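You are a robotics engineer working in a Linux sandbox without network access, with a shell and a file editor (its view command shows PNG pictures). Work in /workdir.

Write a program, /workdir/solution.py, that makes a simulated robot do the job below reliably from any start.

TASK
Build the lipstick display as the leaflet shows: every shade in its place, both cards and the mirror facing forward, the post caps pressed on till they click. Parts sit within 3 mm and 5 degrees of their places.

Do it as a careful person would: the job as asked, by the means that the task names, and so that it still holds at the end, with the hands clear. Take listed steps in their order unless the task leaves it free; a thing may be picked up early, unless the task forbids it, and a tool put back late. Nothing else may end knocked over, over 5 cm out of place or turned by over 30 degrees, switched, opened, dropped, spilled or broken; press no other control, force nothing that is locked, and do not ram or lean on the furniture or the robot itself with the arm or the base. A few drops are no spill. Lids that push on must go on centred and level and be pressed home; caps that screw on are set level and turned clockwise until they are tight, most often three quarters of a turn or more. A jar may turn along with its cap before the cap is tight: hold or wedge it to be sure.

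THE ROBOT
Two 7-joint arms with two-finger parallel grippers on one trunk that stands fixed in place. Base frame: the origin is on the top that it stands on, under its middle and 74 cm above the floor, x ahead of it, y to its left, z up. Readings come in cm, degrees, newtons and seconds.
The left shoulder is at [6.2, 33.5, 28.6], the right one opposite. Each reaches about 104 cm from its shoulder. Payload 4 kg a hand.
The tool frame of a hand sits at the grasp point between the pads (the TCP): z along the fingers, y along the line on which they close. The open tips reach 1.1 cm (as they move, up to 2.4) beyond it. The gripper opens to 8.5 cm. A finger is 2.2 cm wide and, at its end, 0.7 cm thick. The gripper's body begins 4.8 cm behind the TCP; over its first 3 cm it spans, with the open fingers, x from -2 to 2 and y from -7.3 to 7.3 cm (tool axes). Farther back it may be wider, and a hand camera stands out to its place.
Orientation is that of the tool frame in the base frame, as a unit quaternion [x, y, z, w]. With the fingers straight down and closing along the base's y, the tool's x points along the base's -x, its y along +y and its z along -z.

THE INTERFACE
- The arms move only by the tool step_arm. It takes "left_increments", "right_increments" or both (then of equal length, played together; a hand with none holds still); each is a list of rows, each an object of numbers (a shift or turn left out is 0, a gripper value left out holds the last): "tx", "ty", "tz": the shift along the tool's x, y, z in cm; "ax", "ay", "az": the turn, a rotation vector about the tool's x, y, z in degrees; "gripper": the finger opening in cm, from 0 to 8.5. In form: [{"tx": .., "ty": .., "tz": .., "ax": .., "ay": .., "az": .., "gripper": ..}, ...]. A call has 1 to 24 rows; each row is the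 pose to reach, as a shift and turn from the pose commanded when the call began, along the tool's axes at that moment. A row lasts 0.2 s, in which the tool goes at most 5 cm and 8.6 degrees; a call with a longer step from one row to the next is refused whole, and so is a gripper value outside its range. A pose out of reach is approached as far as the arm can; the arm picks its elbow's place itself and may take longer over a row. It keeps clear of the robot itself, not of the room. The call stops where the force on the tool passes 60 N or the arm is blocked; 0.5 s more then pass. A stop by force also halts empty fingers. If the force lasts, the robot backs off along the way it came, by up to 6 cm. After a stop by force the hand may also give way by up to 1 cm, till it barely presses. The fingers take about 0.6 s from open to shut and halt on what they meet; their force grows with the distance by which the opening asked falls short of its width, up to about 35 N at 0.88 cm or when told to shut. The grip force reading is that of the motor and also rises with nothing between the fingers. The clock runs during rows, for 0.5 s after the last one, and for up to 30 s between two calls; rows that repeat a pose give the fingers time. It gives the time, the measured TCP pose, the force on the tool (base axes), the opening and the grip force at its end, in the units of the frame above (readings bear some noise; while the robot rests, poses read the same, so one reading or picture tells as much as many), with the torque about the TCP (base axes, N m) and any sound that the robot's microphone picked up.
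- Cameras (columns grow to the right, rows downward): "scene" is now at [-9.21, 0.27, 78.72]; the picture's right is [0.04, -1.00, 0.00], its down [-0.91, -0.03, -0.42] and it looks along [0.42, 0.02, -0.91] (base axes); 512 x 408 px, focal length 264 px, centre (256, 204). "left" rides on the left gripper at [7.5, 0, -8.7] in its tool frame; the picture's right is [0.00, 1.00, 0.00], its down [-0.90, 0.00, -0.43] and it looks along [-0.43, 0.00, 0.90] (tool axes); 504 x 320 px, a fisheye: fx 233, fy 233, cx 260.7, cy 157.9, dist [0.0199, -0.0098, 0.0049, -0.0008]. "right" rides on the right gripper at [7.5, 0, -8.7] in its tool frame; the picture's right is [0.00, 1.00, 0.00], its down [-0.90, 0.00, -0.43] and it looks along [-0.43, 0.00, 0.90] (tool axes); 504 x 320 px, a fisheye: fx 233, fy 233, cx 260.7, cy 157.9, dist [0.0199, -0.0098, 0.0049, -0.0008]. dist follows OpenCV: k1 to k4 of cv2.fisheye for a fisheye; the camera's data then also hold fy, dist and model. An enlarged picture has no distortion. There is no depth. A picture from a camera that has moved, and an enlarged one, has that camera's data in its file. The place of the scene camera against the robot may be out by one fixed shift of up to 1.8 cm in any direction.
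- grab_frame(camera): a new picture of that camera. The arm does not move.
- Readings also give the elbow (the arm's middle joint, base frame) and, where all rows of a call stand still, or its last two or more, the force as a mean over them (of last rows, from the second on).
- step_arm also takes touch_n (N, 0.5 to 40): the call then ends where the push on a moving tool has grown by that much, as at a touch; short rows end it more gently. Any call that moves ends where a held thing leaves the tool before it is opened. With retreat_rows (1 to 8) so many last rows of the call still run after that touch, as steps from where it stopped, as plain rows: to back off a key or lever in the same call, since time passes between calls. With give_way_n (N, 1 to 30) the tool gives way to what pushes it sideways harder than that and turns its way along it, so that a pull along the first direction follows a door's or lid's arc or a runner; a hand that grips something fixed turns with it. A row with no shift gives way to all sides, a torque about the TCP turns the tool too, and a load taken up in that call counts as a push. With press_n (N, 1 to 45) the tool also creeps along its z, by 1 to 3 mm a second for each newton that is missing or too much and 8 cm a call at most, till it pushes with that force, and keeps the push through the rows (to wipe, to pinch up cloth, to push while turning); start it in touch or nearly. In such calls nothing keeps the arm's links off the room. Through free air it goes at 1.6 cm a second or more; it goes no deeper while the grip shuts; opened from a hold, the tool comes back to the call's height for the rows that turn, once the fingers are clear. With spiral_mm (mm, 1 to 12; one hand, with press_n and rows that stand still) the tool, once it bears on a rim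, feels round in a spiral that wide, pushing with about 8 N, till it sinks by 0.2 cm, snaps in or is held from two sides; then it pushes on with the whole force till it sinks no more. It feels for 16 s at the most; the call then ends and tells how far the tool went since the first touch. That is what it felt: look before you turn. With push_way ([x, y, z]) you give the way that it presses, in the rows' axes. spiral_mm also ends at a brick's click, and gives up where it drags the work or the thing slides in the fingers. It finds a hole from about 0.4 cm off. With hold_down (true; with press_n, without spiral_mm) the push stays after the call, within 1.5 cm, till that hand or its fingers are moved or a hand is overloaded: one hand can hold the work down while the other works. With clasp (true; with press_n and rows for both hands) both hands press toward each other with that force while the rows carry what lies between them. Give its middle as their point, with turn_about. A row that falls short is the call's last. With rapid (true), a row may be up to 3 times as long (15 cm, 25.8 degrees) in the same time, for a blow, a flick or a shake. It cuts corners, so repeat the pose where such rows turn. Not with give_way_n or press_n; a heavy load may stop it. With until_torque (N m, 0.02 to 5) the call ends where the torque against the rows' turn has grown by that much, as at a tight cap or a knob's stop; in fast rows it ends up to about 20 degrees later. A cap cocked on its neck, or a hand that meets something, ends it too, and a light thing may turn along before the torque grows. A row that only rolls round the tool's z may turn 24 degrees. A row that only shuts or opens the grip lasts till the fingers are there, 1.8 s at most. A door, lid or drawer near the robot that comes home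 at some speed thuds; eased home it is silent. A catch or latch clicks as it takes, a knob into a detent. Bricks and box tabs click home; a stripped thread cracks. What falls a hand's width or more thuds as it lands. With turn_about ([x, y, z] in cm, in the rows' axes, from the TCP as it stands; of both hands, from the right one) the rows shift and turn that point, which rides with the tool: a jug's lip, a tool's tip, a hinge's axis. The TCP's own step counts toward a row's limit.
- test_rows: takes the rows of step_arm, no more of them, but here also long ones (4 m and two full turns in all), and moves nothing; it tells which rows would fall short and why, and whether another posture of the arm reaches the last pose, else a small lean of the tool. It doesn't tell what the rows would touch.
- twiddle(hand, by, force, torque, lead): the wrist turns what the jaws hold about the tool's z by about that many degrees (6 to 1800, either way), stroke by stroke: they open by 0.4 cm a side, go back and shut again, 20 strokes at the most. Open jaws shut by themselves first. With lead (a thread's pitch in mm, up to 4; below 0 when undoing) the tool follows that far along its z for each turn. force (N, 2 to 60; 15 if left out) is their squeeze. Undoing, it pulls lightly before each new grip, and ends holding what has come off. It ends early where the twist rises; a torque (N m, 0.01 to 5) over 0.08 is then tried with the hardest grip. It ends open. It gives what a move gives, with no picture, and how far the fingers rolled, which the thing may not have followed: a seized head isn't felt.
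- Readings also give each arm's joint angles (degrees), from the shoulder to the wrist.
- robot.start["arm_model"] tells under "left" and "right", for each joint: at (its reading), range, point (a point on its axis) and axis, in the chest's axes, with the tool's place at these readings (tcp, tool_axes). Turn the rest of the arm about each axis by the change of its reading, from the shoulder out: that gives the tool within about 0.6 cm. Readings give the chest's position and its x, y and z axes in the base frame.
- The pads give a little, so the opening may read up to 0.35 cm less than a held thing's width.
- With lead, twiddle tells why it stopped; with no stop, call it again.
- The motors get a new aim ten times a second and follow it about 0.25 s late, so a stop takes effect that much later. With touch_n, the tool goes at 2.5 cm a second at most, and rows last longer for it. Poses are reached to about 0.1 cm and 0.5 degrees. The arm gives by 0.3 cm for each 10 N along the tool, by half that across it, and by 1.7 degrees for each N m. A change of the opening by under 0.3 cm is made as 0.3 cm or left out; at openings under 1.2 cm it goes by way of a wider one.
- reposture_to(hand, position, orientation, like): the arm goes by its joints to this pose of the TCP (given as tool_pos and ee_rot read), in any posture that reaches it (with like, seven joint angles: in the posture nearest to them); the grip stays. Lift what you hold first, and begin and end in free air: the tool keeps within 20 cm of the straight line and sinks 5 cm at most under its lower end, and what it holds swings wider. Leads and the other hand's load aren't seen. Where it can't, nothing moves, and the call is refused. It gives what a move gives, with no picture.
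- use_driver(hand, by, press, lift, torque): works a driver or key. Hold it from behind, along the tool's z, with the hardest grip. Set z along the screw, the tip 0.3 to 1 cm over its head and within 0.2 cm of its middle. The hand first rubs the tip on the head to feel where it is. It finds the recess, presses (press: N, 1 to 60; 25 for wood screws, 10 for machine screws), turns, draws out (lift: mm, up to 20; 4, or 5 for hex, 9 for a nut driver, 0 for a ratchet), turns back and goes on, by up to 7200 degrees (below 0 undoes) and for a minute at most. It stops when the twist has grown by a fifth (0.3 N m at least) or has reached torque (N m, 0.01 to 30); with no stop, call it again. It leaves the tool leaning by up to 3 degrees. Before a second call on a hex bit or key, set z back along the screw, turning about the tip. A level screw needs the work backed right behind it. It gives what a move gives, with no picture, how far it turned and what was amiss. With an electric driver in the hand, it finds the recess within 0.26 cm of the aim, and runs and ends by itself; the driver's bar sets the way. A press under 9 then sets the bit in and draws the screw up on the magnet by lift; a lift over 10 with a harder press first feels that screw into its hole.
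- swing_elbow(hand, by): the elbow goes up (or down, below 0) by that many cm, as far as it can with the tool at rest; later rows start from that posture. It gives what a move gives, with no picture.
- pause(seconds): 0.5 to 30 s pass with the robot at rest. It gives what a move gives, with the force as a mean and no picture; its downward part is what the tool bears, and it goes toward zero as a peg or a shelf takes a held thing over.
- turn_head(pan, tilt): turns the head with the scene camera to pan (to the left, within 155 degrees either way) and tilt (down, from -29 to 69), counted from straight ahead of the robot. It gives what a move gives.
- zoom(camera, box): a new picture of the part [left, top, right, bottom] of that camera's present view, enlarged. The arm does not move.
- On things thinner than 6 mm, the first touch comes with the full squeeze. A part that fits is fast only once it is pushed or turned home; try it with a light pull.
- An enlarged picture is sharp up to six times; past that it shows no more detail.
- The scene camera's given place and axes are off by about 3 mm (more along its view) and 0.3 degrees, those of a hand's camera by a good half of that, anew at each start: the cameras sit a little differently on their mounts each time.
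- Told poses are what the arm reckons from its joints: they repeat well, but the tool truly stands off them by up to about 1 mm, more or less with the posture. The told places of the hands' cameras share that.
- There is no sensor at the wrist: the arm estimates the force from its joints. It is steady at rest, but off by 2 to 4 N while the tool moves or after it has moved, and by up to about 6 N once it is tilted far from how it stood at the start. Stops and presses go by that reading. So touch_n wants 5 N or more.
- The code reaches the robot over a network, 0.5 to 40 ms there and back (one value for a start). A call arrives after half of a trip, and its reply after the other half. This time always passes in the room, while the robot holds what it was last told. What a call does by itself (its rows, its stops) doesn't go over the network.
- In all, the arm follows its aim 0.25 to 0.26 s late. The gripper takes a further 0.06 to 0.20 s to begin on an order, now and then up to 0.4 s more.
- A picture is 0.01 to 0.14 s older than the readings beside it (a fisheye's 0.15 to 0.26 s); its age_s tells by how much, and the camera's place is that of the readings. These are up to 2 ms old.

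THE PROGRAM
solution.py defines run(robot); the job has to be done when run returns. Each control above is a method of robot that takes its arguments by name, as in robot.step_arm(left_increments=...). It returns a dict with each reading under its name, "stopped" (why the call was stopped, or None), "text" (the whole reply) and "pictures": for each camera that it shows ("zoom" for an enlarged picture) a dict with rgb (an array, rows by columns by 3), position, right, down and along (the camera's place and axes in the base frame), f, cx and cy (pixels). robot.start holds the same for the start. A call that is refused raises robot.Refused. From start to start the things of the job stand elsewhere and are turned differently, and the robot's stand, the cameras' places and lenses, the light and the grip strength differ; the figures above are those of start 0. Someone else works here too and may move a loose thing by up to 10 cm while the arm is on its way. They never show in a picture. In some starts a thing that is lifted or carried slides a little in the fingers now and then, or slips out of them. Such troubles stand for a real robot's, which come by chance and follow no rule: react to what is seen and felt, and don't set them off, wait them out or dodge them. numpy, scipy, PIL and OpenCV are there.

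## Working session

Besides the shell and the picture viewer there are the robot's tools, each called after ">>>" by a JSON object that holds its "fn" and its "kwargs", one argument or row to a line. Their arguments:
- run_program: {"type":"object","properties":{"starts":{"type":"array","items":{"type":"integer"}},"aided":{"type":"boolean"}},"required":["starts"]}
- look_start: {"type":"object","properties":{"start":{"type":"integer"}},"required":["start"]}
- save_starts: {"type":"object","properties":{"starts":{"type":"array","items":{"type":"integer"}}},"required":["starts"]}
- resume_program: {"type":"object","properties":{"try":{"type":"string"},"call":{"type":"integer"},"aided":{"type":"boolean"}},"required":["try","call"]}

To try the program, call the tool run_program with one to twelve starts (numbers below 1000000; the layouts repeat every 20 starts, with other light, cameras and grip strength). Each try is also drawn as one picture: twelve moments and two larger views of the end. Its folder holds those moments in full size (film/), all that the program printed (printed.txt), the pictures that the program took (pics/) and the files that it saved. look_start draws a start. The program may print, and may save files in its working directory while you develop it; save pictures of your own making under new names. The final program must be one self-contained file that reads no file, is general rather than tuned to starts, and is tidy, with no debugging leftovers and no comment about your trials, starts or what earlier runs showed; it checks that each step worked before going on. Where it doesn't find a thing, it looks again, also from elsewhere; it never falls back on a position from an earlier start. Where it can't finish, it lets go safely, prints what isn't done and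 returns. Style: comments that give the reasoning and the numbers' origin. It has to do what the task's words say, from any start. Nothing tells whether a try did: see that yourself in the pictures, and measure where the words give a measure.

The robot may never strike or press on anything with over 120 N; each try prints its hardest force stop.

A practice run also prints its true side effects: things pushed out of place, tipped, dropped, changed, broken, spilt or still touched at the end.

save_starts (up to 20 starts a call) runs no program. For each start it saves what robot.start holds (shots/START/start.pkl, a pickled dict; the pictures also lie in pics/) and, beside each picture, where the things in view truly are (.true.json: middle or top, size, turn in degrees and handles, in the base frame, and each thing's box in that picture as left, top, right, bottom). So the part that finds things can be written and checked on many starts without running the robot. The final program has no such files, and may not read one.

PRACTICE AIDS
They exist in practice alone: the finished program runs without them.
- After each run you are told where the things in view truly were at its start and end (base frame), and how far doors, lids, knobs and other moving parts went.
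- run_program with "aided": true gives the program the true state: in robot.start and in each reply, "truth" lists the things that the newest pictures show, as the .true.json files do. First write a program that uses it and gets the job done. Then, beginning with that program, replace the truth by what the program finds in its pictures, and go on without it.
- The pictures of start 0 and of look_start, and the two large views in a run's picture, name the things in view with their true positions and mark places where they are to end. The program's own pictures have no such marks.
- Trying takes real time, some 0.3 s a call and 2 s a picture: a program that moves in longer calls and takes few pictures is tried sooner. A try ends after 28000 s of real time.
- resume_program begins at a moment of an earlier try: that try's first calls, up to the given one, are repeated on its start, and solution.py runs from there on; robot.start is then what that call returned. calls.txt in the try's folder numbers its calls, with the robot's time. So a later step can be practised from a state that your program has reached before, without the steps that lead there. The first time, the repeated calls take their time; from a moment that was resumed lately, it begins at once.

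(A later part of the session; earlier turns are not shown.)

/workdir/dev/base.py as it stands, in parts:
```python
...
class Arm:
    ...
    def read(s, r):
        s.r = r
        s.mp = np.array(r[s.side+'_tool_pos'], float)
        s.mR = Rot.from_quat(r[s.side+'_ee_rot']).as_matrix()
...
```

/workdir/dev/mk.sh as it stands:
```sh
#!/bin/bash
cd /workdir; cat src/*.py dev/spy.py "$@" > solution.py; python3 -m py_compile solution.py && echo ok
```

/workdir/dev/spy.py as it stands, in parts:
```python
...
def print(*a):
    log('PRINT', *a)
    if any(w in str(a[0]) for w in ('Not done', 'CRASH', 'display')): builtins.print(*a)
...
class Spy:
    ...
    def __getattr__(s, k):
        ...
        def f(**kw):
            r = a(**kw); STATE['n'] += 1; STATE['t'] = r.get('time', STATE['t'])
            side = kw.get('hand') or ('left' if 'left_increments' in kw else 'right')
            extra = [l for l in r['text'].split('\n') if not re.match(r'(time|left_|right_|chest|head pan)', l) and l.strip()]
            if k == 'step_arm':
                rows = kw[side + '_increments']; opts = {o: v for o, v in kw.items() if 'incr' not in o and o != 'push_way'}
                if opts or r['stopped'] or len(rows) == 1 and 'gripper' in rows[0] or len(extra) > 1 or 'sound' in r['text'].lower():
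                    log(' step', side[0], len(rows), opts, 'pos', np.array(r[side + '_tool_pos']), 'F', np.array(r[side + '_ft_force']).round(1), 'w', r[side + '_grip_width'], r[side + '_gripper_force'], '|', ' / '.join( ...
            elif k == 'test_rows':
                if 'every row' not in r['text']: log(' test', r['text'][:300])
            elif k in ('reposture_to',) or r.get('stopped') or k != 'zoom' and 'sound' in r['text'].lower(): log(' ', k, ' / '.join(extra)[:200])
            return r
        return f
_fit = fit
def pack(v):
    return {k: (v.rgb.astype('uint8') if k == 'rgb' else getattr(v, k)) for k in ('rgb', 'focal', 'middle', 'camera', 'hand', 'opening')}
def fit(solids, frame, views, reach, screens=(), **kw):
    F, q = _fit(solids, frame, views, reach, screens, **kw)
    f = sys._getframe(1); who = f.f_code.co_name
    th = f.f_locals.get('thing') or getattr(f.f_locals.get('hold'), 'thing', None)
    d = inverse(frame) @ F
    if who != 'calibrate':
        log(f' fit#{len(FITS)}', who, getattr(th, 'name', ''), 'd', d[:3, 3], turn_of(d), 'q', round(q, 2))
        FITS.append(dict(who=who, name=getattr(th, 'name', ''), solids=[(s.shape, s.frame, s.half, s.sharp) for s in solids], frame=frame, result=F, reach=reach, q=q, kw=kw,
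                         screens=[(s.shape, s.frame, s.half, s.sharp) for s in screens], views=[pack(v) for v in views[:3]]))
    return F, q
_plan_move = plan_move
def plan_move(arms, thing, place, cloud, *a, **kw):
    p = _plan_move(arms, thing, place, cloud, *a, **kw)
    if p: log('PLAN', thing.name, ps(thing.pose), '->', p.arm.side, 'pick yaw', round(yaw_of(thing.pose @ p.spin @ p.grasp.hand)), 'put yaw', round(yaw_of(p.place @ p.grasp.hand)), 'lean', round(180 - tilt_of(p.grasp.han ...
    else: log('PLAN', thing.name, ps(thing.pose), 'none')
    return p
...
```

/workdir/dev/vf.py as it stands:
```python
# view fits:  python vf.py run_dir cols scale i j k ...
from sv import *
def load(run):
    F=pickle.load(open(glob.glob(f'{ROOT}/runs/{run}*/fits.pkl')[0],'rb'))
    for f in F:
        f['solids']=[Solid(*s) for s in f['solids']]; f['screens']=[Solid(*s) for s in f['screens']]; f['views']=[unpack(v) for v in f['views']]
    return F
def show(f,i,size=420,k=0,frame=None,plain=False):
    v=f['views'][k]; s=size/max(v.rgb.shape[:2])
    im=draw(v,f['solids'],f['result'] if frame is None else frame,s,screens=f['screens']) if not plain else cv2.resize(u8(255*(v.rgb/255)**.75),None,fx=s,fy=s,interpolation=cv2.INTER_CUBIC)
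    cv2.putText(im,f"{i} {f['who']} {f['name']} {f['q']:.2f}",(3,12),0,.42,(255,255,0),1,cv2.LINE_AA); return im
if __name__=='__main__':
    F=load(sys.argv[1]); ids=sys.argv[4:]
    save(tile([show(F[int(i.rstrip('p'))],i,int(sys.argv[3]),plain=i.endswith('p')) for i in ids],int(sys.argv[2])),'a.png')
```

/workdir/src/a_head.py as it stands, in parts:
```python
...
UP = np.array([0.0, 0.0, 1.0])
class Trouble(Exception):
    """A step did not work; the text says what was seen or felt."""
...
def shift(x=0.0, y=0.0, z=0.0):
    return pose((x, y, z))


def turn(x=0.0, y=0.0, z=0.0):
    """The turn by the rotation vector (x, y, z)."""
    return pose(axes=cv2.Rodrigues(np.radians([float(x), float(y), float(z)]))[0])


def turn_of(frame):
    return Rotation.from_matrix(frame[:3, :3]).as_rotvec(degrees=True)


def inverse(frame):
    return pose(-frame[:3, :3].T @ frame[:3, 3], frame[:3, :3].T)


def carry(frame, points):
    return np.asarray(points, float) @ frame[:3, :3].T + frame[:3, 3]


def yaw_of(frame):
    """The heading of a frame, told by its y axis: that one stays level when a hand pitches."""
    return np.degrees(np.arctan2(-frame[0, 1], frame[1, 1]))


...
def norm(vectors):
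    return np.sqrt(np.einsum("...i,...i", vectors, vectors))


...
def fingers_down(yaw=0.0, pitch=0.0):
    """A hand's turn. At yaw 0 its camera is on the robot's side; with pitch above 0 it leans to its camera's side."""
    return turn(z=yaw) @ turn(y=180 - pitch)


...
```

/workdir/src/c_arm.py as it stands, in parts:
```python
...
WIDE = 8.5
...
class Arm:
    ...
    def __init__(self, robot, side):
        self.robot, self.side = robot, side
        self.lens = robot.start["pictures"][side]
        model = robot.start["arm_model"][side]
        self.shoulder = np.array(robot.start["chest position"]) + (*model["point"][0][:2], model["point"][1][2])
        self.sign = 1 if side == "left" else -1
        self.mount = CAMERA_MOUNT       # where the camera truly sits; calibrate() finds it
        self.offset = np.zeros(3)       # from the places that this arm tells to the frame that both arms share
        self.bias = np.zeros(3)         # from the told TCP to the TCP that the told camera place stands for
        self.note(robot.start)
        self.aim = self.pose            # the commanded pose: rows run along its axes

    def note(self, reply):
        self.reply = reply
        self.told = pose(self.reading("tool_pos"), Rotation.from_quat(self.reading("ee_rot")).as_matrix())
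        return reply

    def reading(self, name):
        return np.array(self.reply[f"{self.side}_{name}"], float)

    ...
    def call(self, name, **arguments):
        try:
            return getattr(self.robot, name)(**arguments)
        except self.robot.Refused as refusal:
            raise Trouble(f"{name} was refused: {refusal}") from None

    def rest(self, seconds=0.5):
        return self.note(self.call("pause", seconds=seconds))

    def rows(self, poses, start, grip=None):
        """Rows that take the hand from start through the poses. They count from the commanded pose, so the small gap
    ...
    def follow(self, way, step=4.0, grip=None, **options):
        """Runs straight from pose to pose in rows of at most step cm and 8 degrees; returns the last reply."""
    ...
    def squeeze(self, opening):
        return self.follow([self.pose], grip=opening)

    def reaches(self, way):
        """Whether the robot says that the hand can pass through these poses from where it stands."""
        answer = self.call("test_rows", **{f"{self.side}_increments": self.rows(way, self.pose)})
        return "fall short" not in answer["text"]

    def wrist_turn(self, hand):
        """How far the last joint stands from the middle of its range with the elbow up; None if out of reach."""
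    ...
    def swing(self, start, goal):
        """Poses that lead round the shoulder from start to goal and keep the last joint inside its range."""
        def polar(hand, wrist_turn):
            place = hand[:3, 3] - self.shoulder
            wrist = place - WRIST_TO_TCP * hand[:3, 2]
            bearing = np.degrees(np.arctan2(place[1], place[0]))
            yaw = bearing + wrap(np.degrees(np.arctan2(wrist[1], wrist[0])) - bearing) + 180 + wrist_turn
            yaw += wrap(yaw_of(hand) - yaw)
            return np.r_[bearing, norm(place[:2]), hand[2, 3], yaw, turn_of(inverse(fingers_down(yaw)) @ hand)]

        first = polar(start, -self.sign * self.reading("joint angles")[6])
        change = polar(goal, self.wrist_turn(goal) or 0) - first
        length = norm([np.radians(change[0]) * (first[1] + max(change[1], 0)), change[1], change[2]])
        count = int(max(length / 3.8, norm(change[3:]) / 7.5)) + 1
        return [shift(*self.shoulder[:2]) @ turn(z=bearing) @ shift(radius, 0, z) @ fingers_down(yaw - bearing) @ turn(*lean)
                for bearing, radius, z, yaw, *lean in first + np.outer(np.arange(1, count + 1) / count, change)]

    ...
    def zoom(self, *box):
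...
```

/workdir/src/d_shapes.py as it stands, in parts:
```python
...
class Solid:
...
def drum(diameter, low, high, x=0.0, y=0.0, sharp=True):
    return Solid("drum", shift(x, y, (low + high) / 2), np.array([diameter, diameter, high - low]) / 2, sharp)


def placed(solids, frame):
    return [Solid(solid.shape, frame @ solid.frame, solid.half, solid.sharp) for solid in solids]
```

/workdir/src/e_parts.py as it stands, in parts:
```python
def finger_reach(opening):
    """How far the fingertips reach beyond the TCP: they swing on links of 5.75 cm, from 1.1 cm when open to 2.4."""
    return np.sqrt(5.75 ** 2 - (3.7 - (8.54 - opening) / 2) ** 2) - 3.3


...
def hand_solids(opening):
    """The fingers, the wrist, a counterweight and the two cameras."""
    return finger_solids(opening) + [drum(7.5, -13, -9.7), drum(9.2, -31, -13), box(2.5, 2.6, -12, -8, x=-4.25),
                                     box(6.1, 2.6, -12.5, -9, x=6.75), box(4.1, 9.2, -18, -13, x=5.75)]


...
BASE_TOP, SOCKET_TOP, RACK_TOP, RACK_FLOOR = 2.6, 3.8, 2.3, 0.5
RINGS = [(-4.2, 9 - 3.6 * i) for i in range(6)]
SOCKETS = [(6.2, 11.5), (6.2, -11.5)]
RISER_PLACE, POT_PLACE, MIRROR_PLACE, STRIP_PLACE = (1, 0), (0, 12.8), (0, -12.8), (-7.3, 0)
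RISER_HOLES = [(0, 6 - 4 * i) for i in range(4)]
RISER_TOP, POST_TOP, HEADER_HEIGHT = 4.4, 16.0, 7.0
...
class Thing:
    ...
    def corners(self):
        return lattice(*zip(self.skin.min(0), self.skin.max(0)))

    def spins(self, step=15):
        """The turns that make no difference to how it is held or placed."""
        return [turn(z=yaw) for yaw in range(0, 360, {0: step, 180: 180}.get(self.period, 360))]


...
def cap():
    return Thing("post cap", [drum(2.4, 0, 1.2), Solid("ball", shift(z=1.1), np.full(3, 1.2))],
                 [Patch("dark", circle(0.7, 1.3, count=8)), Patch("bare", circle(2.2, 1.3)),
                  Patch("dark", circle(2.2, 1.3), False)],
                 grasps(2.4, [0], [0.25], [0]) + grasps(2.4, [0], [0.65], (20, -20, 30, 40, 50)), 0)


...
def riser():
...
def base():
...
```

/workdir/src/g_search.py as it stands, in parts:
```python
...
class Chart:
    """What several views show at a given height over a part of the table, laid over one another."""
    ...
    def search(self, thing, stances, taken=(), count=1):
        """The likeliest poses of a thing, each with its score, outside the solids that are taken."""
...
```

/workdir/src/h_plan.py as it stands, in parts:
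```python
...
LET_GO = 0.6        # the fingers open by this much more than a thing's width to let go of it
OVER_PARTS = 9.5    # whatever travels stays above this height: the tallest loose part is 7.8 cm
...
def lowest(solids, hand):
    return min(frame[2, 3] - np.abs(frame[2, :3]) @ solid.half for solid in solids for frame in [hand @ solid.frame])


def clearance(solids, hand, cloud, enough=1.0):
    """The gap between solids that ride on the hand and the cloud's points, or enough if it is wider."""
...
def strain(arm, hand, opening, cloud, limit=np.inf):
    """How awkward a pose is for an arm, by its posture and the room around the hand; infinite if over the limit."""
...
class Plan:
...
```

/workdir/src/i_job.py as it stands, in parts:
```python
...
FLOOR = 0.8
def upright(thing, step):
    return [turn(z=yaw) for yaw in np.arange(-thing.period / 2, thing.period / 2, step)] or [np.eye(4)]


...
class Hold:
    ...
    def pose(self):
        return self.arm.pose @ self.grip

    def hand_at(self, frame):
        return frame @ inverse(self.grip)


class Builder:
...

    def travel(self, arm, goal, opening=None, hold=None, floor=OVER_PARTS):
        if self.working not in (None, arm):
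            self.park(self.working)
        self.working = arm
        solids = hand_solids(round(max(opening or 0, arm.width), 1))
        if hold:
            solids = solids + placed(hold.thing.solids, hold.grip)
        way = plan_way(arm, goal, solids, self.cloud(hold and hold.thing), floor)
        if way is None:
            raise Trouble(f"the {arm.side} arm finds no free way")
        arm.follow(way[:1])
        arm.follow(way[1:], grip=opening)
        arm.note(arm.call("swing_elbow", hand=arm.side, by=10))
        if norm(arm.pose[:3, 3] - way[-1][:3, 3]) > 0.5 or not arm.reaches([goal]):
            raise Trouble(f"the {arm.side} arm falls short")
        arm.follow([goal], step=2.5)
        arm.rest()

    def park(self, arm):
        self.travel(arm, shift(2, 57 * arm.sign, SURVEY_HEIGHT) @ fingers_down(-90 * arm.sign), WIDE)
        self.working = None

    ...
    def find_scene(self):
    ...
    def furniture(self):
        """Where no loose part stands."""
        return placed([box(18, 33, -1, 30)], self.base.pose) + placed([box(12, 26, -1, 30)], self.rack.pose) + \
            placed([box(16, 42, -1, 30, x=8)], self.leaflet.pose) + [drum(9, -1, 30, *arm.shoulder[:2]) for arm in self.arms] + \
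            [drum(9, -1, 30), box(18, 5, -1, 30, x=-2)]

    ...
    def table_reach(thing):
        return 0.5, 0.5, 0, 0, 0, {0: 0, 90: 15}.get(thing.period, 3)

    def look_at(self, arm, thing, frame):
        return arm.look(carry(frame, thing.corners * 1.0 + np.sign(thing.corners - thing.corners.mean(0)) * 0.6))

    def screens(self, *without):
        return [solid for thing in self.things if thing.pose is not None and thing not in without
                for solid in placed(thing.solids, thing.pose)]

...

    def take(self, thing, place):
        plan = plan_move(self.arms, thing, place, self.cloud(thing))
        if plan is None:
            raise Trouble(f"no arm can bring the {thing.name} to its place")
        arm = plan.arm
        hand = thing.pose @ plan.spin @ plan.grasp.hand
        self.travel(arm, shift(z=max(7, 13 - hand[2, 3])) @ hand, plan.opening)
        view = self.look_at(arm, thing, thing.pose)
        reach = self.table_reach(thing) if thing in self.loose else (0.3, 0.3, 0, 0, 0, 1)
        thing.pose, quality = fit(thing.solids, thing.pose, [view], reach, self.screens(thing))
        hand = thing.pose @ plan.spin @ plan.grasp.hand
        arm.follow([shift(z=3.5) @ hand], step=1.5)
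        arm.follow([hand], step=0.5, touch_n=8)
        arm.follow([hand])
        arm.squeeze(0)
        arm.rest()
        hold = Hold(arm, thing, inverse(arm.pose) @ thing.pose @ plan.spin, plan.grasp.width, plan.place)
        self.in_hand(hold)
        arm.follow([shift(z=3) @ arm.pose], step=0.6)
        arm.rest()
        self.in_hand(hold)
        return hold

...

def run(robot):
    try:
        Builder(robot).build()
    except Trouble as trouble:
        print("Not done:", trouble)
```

View /workdir/tmp/a.png

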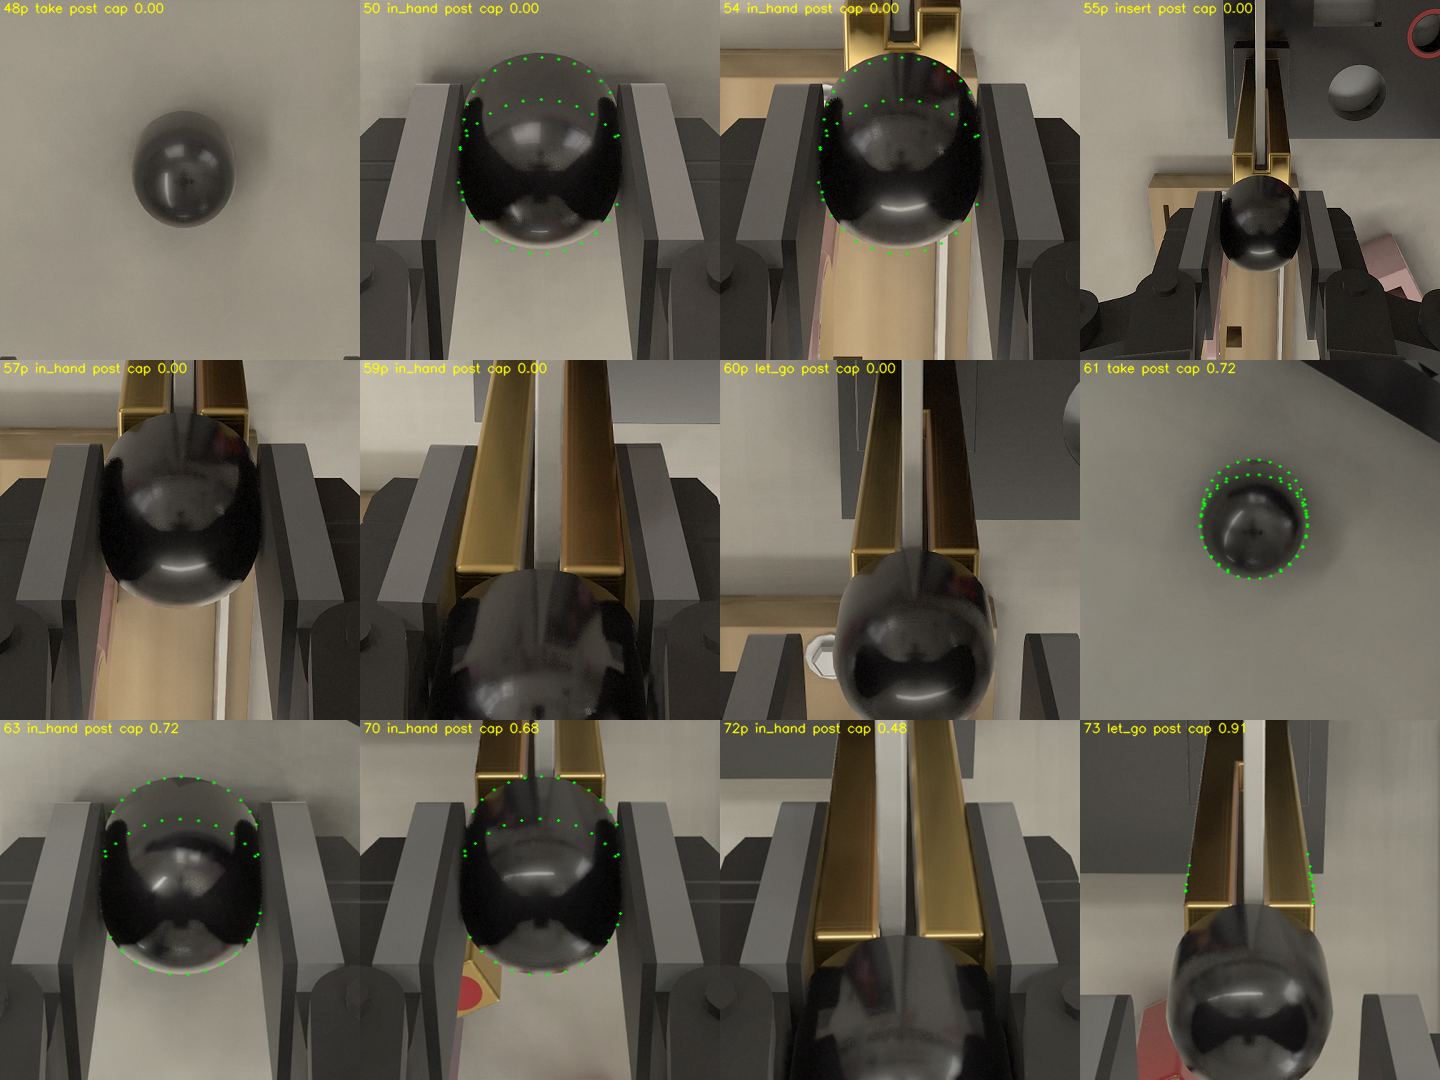

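```bash
cd /workdir && sed -n 690,700p runs/012_start0/calls.txt | cut -c1-400; cd dev; python3 vf.py 012 4 360 15 17 21 24 25 37 39 43 47 137 139 143; python3 - <<'E'
from vf import *
F=load('012')
for i in (15,16,17,20,21,22,25,26,27,31,32,33,36,37,38,39,42,43,44,47,48,49,53,55,126,127,128,131,132,133,136,137,138,139,142,143,144,147,148,149,150,153,154,155,158):
    f=F[i]; R,q=fit(f['solids'],f['frame'],f['views'],f['reach'],f['screens']); d=inverse(f['frame'])@R
    print(i,f['who'],f['name'],d[:3,3].round(2),turn_of(d).round(1),round(q,2))
E
```

```text
690 788.9 s zoom
691 789.8 s step_arm
692 791.7 s step_arm
693 792.7 s pause
694 792.7 s zoom
695 793.8 s step_arm
696 796.9 s step_arm
697 797.7 s swing_elbow
15 take post [ 0.03 -0.07  0.  ] [0.  0.  0.1] 0.74
16 in_hand post [-0.03  0.02  0.  ] [ 0.  0. -0.] 0.65
17 in_hand post [-0.26  0.02  0.27] [0.3 0.9 0. ] 0.69
20 in_hand post [-0.02  0.    0.  ] [-0.  0. -0.] 0.76
21 in_hand post [-0.03  0.02  0.11] [0.2 0.1 0. ] 0.82
22 insert post [ 0.04 -0.02  0.  ] [0. 0. 0.] 0.7
25 let_go post [-0.03  0.09 -0.33] [-0.  -0.   0.7] 0.85
26 take post [ 0.09 -0.02  0.  ] [0.  0.  0.7] 0.75
27 in_hand post [-0.1   0.05  0.  ] [ 0.  0. -0.] 0.6
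31 in_hand post [-0.09  0.06  0.  ] [ 0. -0. -0.] 0.79
32 in_hand post [-0.1   0.05  0.12] [-0.1  0.  -0. ] 0.79
33 insert post [-0.01  0.01  0.  ] [0. 0. 0.] 0.69
36 let_go post [ 0.01 -0.12 -0.27] [-0.   0.  -0.6] 0.79
37 take header card [ 0.1  -0.02  0.  ] [0.  0.  0.2] 0.96
38 in_hand header card [0.   0.05 0.  ] [-0.  0.  0.] 0.95
39 in_hand header card [-0.05  0.05  0.16] [ 0.2 -1.1  0. ] 0.97
42 in_hand header card [-0.01  0.06  0.  ] [ 0. -0.  0.] 0.95
43 in_hand header card [0.29 0.06 0.09] [ 0.1 -0.9  0. ] 0.86
44 insert header card [-0.03 -0.01  0.  ] [0. 0. 0.] 0.81
47 let_go header card [-0.02  0.    0.04] [-0.   0.  -0.1] 0.97
48 take post cap [ 0.09 -0.12  0.  ] [0. 0. 0.] 0.7
49 in_hand post cap [ 0.08 -0.01  0.  ] [-0.  0. -0.] 0.7
53 in_hand post cap [ 0.08 -0.02  0.  ] [-0. -0.  0.] 0.73
55 insert post cap [ 0.03 -0.02  0.  ] [0. 0. 0.] 0.8
126 take shade strip [ 0.08 -0.05  0.  ] [0.  0.  0.1] 0.95
127 in_hand shade strip [-0.    0.08  0.  ] [-0.  0. -0.] 0.9
128 in_hand shade strip [-0.03  0.07  0.13] [-0.4  0.4  0. ] 0.93
131 in_hand shade strip [ 0.    0.07 -0.  ] [-0.  0.  0.] 0.89
132 in_hand shade strip [ 0.01  0.07 -0.05] [-0.2 -0.1  0. ] 0.9
133 insert shade strip [0.07 0.03 0.  ] [0. 0. 0.] 0.8
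136 let_go shade strip [ 0.11 -0.02 -0.  ] [0.  0.  0.3] 0.98
137 take mirror [ 0.05 -0.04  0.  ] [0.  0.  0.2] 0.77
138 in_hand mirror [0.09 0.03 0.  ] [-0. -0.  0.] 0.49
139 in_hand mirror [0.1  0.06 0.03] [ 0.6 -0.4 -0. ] 0.61
142 in_hand mirror [ 0.02  0.06 -0.  ] [ 0. -0. -0.] 0.73
143 in_hand mirror [-0.02  0.05 -0.11] [0.1 2.4 0. ] 0.88
144 insert mirror [-0.02  0.01  0.  ] [0. 0. 0.] 0.75
147 let_go mirror [ 0.04 -0.1   0.13] [ 0. -0. -0.] 0.84
148 take wand pot [ 0.   -0.28  0.  ] [0. 0. 0.] 0.4
149 in_hand wand pot [-0.02 -0.1  -0.  ] [ 0. -0.  0.] 0.46
150 in_hand wand pot [-0.44  0.   -0.43] [ 0.4 -0.9  0. ] 0.72
153 in_hand wand pot [ 0.04 -0.11  0.  ] [-0. -0. -0.] 0.49
154 in_hand wand pot [-0.39  0.07  0.06] [ 0.9 -3.2 -0. ] 0.62
155 insert wand pot [0.08 0.02 0.  ] [0. 0. 0.] 0.79
158 let_go wand pot [ 0.17  0.06 -0.04] [0. 0. 0.] 0.42
```

View /workdir/tmp/a.png

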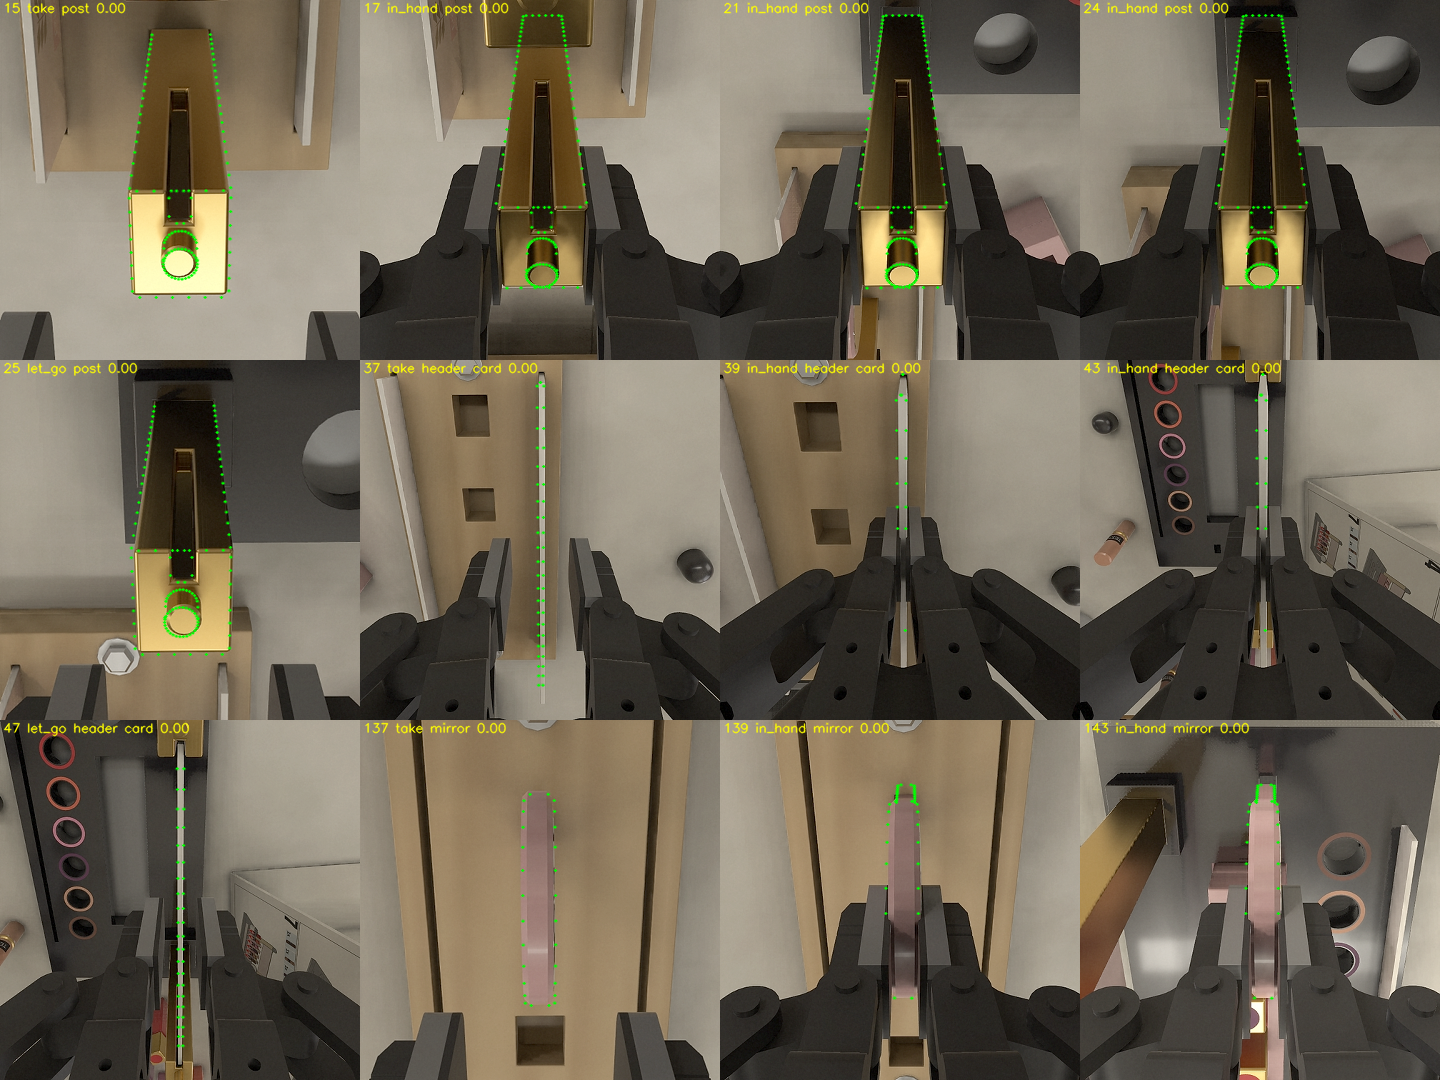

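```bash
cd /workdir && python3 - <<'E'
p='src/e_parts.py'; s=open(p).read()
s=s.replace('[drum(2.4, 0, 1.2), Solid("ball", shift(z=1.1), np.full(3, 1.2))]','[drum(2.4, 0, 1.1, sharp=False), drum(2.4, 0, 0), Solid("ball", shift(z=1.1), np.full(3, 1.2))]')
open(p,'w').write(s)
p='src/h_plan.py'; s=open(p).read()
old=s[s.index("def plan_move"):]
new='''def plan_move(arms, thing, place, cloud, barred=()):
    """The least awkward way to take a thing and bring it to a place, or None. barred lists arms with poses that they
    have turned out not to reach."""
    def rate(hand, opening, limit):
        if any(other is arm and norm(hand[:3, 3] - bad[:3, 3]) < 3 and norm(turn_of(inverse(bad) @ hand)) < 25
               for other, bad in barred):
            return np.inf
        return strain(arm, hand, opening, cloud, limit)

    best = Plan(None, None, None, 0, None, np.inf)
    for grasp, arm in itertools.product(thing.grasps, arms):
        put, goal = best.cost - grasp.cost - 0.4, None      # no way of taking it costs less than 0.4
        for spin in thing.spins() if put > 0 else ():
            cost = rate(place @ spin @ grasp.hand, grasp.width + LET_GO, put)
            put, goal = (cost, place @ spin) if cost < put else (put, goal)
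        for (extra, toll), spin in itertools.product(((2.0, 0), (1.1, 1.0)), thing.spins() if goal is not None else ()):
            cost = grasp.cost + put + toll
            cost += rate(thing.pose @ spin @ grasp.hand, grasp.width + extra, best.cost - cost)
            if cost < best.cost:
                best = Plan(arm, grasp, spin, grasp.width + extra, goal, cost)
    return best if best.arm else None


def plan_way(arm, start, goal, solids, cloud):
    """Straight up, round the shoulder and straight down, as low as leaves 2 cm all round; None if there is no way."""
    for height in np.arange(max(start[2, 3], goal[2, 3]), 48, 1.5):
        first, last = (shift(z=height - hand[2, 3]) @ hand for hand in (start, goal))
        way = [first] + arm.swing(first, last)
        if all(arm.wrist_turn(hand) is not None and lowest(solids, hand) > OVER_PARTS for hand in way[1:]) and \\
                all(clearance(solids, hand, cloud, 2.1) > 2 for hand in way):
            return way
    return None
'''
s=s.replace(old,new); open(p,'w').write(s)

p='src/c_arm.py'; s=open(p).read()
s=s.replace('''        first = polar(start, -self.sign * self.reading("joint angles")[6])
''','''        here = norm(start[:2, 3] - self.pose[:2, 3]) < 1 and norm(turn_of(inverse(start) @ self.pose)) < 5
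        first = polar(start, -self.sign * self.reading("joint angles")[6] if here else self.wrist_turn(start) or 0)
''')
s=s.replace('''        self.reply = reply
''','''        self.reply = reply
        self.clicks += reply["text"].count("snap")
''')
s=s.replace('''        self.note(robot.start)
''','''        self.clicks = 0                 # how many clicks were heard while it moved
        self.note(robot.start)
''')
s=s.replace('''    def reaches(self, way):''','''    def press(self, force, rows=8, **options):
        """Pushes straight down with this force for some rows of 0.2 s."""
        still = {f"{self.side}_increments": [{"tx": 0.0}] * rows}
        self.note(self.call("step_arm", **still, press_n=force, push_way=list(map(float, -UP @ self.aim[:3, :3])), **options))
        self.aim = self.pose

    def reaches(self, way):''')
open(p,'w').write(s)

p='src/i_job.py'; s=open(p).read()
s=s.replace("def travel(self, arm, goal, opening=None, hold=None, floor=OVER_PARTS):\n        if self.working not in (None, arm):\n            self.park(self.working)\n        self.working = arm\n",
"def engage(self, arm):\n        if self.working not in (None, arm):\n            self.park(self.working)\n        self.working = arm\n\n    def travel(self, arm, goal, opening=None, hold=None):\n        self.engage(arm)\n")
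s=s.replace("plan_way(arm, goal, solids, self.cloud(hold and hold.thing), floor)","plan_way(arm, arm.pose, goal, solids, self.cloud(hold and hold.thing))")
old=s[s.index("    def take(self"):s.index("def run(robot)")]
new='''    def choose(self, thing, place):
        barred, cloud = [], self.cloud(thing)
        for _ in range(12):
            plan = plan_move(self.arms, thing, place, cloud, barred)
            if plan is None:
                break
            arm = plan.arm
            self.engage(arm)
            pick, put = thing.pose @ plan.spin @ plan.grasp.hand, plan.place @ plan.grasp.hand
            solids = hand_solids(plan.opening)
            there = plan_way(arm, arm.pose, shift(z=7) @ pick, solids, cloud)
            back = plan_way(arm, pick, put, solids + placed(thing.solids, inverse(plan.grasp.hand)), cloud)
            if there is None or not arm.reaches(thinned(there) + [pick]):
                barred.append((arm, pick))
            elif back is None or not arm.reaches(thinned(there) + [pick] + thinned(back) + [put]):
                barred.append((arm, put))
            else:
                return plan
        raise Trouble(f"no arm can bring the {thing.name} to its place")

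    def take(self, thing, place):
        for _ in range(3):
            plan = self.choose(thing, place)
            arm = plan.arm
            hand = thing.pose @ plan.spin @ plan.grasp.hand
            self.travel(arm, shift(z=max(7, 13 - hand[2, 3])) @ hand, plan.opening)
            view = self.look_at(arm, thing, thing.pose)
            reach = self.table_reach(thing) if thing in self.loose else (0.3, 0.3, 0, 0, 0, 1)
            found, quality = fit(thing.solids, thing.pose, [view], reach, self.screens(thing))
            if quality > 0.38:
                break
            print(thing.name, "is not where it was")
            if thing not in self.loose:
                raise Trouble("rack part is gone")
            spot, views = thing.pose[:3, 3], []
            for x in (-4, 4):
                self.travel(arm, shift(z=30 - arm.pose[2, 3]) @ arm.pose @ shift(y=x), WIDE)
                views += [arm.zoom(80, 2, 272, 192), arm.zoom(249, 2, 441, 192)]
            taken = self.furniture() + self.screens(thing, self.base, self.rack, self.leaflet, self.body)
            score, thing.pose = Chart(views, spot - 14, spot + 14).search(thing, upright(thing, 15 if thing.period == 90 else 5), taken)[0]
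            thing.pose, quality = fit(thing.solids, thing.pose, views, self.table_reach(thing))
            print("refound", score, thing.pose[:3, 3] - spot)
        thing.pose = found
        hand = thing.pose @ plan.spin @ plan.grasp.hand
        arm.follow([shift(z=3.5) @ hand], step=1.5)
        arm.follow([hand], step=0.5, touch_n=8)
        arm.follow([hand])
        arm.squeeze(0)
        arm.rest()
        hold = Hold(arm, thing, inverse(arm.pose) @ thing.pose @ plan.spin, plan.grasp.width, plan.place)
        self.in_hand(hold)
        arm.follow([shift(z=3) @ arm.pose], step=0.6)
        arm.rest()
        self.in_hand(hold)
        return hold

    def in_hand(self, hold):
        view = self.look_at(hold.arm, hold.thing, hold.pose)
        solids = placed(hold.thing.solids, hold.grip)
        hand, quality = fit(solids, view.hand, [view], (0.3, 0.2, 0.4, 1.5, 2, 0))
        if abs(hold.arm.width - hold.width) > 0.2:
            raise Trouble(f"the {hold.thing.name} is not in the hand")
        return inverse(view.hand) @ hand @ hold.grip

    def let_go(self, hold):
        arm = hold.arm
        hold.thing.pose = hold.pose
        arm.squeeze(max(hold.width + LET_GO, 1.3))
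        arm.follow([shift(z=3) @ arm.pose, shift(z=7) @ arm.pose], step=1.0)
        arm.rest()
        view = self.look_at(arm, hold.thing, hold.thing.pose)
        hold.thing.pose, quality = fit(hold.thing.solids, shift(z=hold.place[2, 3] - hold.thing.pose[2, 3]) @ hold.thing.pose, [view], (0.2, 0.2, 0, 0, 0, 1), self.screens(hold.thing))

    def insert(self, thing, place, rim):
        hold = self.take(thing, place)
        arm = hold.arm
        above = shift(z=rim - place[2, 3]) @ hold.place
        self.travel(arm, hold.hand_at(shift(z=1.0) @ above), hold=hold)
        self.in_hand(hold)
        arm.follow([hold.hand_at(shift(z=0.4) @ above)])
        reply = arm.follow([hold.hand_at(shift(z=-0.4) @ above)], step=0.1, touch_n=6)
        if not reply["stopped"]:
            reply = arm.follow([hold.hand_at(shift(z=-0.5) @ hold.place)], step=0.2, touch_n=6)
        if hold.pose[2, 3] > place[2, 3] + 0.5:
            arm.press(8, 4, spiral_mm=4)
        arm.rest()
        print(thing.name, "foot at", (inverse(place) @ hold.pose)[:3, 3].round(2), "rim", round(rim - place[2, 3], 2))
        return hold

    def build(self):
        self.find_scene()
        at = self.base.pose
        for thing, socket, yaw in zip(self.posts, SOCKETS, (0, 180)):
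            self.let_go(self.insert(thing, at @ shift(*socket, FLOOR) @ turn(z=yaw), SOCKET_TOP))
        left, right = (thing.pose[:3, 3] for thing in self.posts)
        middle = shift(*(left + right) / 2) @ turn(z=np.degrees(np.arctan2(*(right - left)[:2] * (1, -1))))
        self.let_go(self.insert(self.header, middle @ shift(z=8.8), middle[2, 3] + POST_TOP))
        for thing, holder in zip(self.caps, self.posts):
            hold = self.insert(thing, holder.pose @ shift(z=POST_TOP), holder.pose[2, 3] + 16.8)
            self.let_go(hold)
            arm = hold.arm
            top = shift(*thing.pose[:3, 3]) @ shift(z=2.3 + finger_reach(0)) @ fingers_down(yaw_of(arm.pose))
            arm.follow([shift(z=2) @ top], grip=0.0)
            arm.follow([shift(z=0.5) @ top])
            arm.follow([shift(z=-0.5) @ top], step=0.1, touch_n=6)
            clicks = arm.clicks
            for force in (10, 15, 20, 25, 30, 35, 40, 45):
                arm.press(force)
                if arm.clicks > clicks:
                    break
            arm.follow([shift(z=5) @ top], step=1.0)
        entry = at @ shift(*RISER_PLACE, BASE_TOP) @ shift(x=-2.05) @ turn(y=-8.6) @ shift(2, 0, -0.85)
        hold = self.take(self.riser, entry)
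        self.travel(hold.arm, hold.hand_at(shift(-0.5, 0, 2) @ hold.place), hold=hold)
        self.in_hand(hold)
        hold.arm.follow([hold.hand_at(shift(z=1.2) @ hold.place)])
        hold.arm.follow([hold.hand_at(hold.place)], step=0.1, touch_n=6)
        hold.arm.squeeze(4.6)
        hold.arm.follow([shift(-0.6, 0, 4) @ hold.arm.pose, shift(-1.5, 0, 9) @ hold.arm.pose], step=1.0)
        hold.arm.rest()
        place = at @ shift(*RISER_PLACE, FLOOR)
        self.riser.pose, _ = fit(self.riser.solids, place, [self.look_at(hold.arm, self.riser, place)], (0.2, 0.2, 0.8, 0, 0, 1), self.screens(self.riser))
        for thing, hole in zip(self.glosses, RISER_HOLES):
            self.let_go(self.insert(thing, self.riser.pose @ shift(*hole, 2.6), self.riser.pose[2, 3] + RISER_TOP))
        for thing, spot in ((self.strip, STRIP_PLACE), (self.mirror, MIRROR_PLACE), (self.pot, POT_PLACE), *zip(self.lipsticks, RINGS)):
            self.let_go(self.insert(thing, at @ shift(*spot, FLOOR), BASE_TOP))
        self.park(self.working)
        print("The display is built.")


def thinned(way, count=10):
    return [way[i] for i in sorted(set(np.linspace(0, len(way) - 1, count).round().astype(int)))]


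'''
s=s.replace(old,new); open(p,'w').write(s)

p='dev/spy.py'; s=open(p).read()
s=s.replace("r'(time|left_|right_|chest|head pan)'","r'(time|left_|right_|chest|head pan|left joints allow|right joints allow)'")
s=s.replace("if opts or r['stopped'] or len(rows) == 1 and 'gripper' in rows[0] or len(extra) > 1 or 'sound' in r['text'].lower():","if opts or r['stopped'] or len(rows) == 1 and rows[0].get('gripper') == 0 or extra:")
s=s.replace("' / '.join(extra)[:300])\n            elif k == 'test_rows'","' / '.join(extra).replace('the force on the tool changed by as much as was asked; the commanded pose is now the measured one', 'TOUCH')[:300])\n            elif k == 'test_rows'")
s=s.replace("            return r\n        return f","""            if r.get('truth'): STATE['truth'] = r['truth']
            return r
        return f""")
s=s.replace("""'q', round(q, 2))""","""'q', round(q, 2), true_gap(th, f.f_locals['hold'].pose if who == 'in_hand' else F))""")
s=s.replace("_fit = fit\n","""_fit = fit
def true_gap(th, F):
    if th is None or not STATE.get('truth'): return ''
    words = th.name.split(); mid = carry(F, (th.corners.min(0) + th.corners.max(0)) / 2)
    c = [o for o in STATE['truth'] if all(w in o['name'].split() for w in words)]
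    if not c: return ''
    o = min(c, key=lambda o: norm(np.array(o['centre']) - mid))
    return f"TRUE gap {np.array(o['centre']) - mid} tilt {o.get('tilt')} yaw {o.get('yaw')}"
""")
open(p,'w').write(s)
E
dev/mk.sh
```

```text
ok
```

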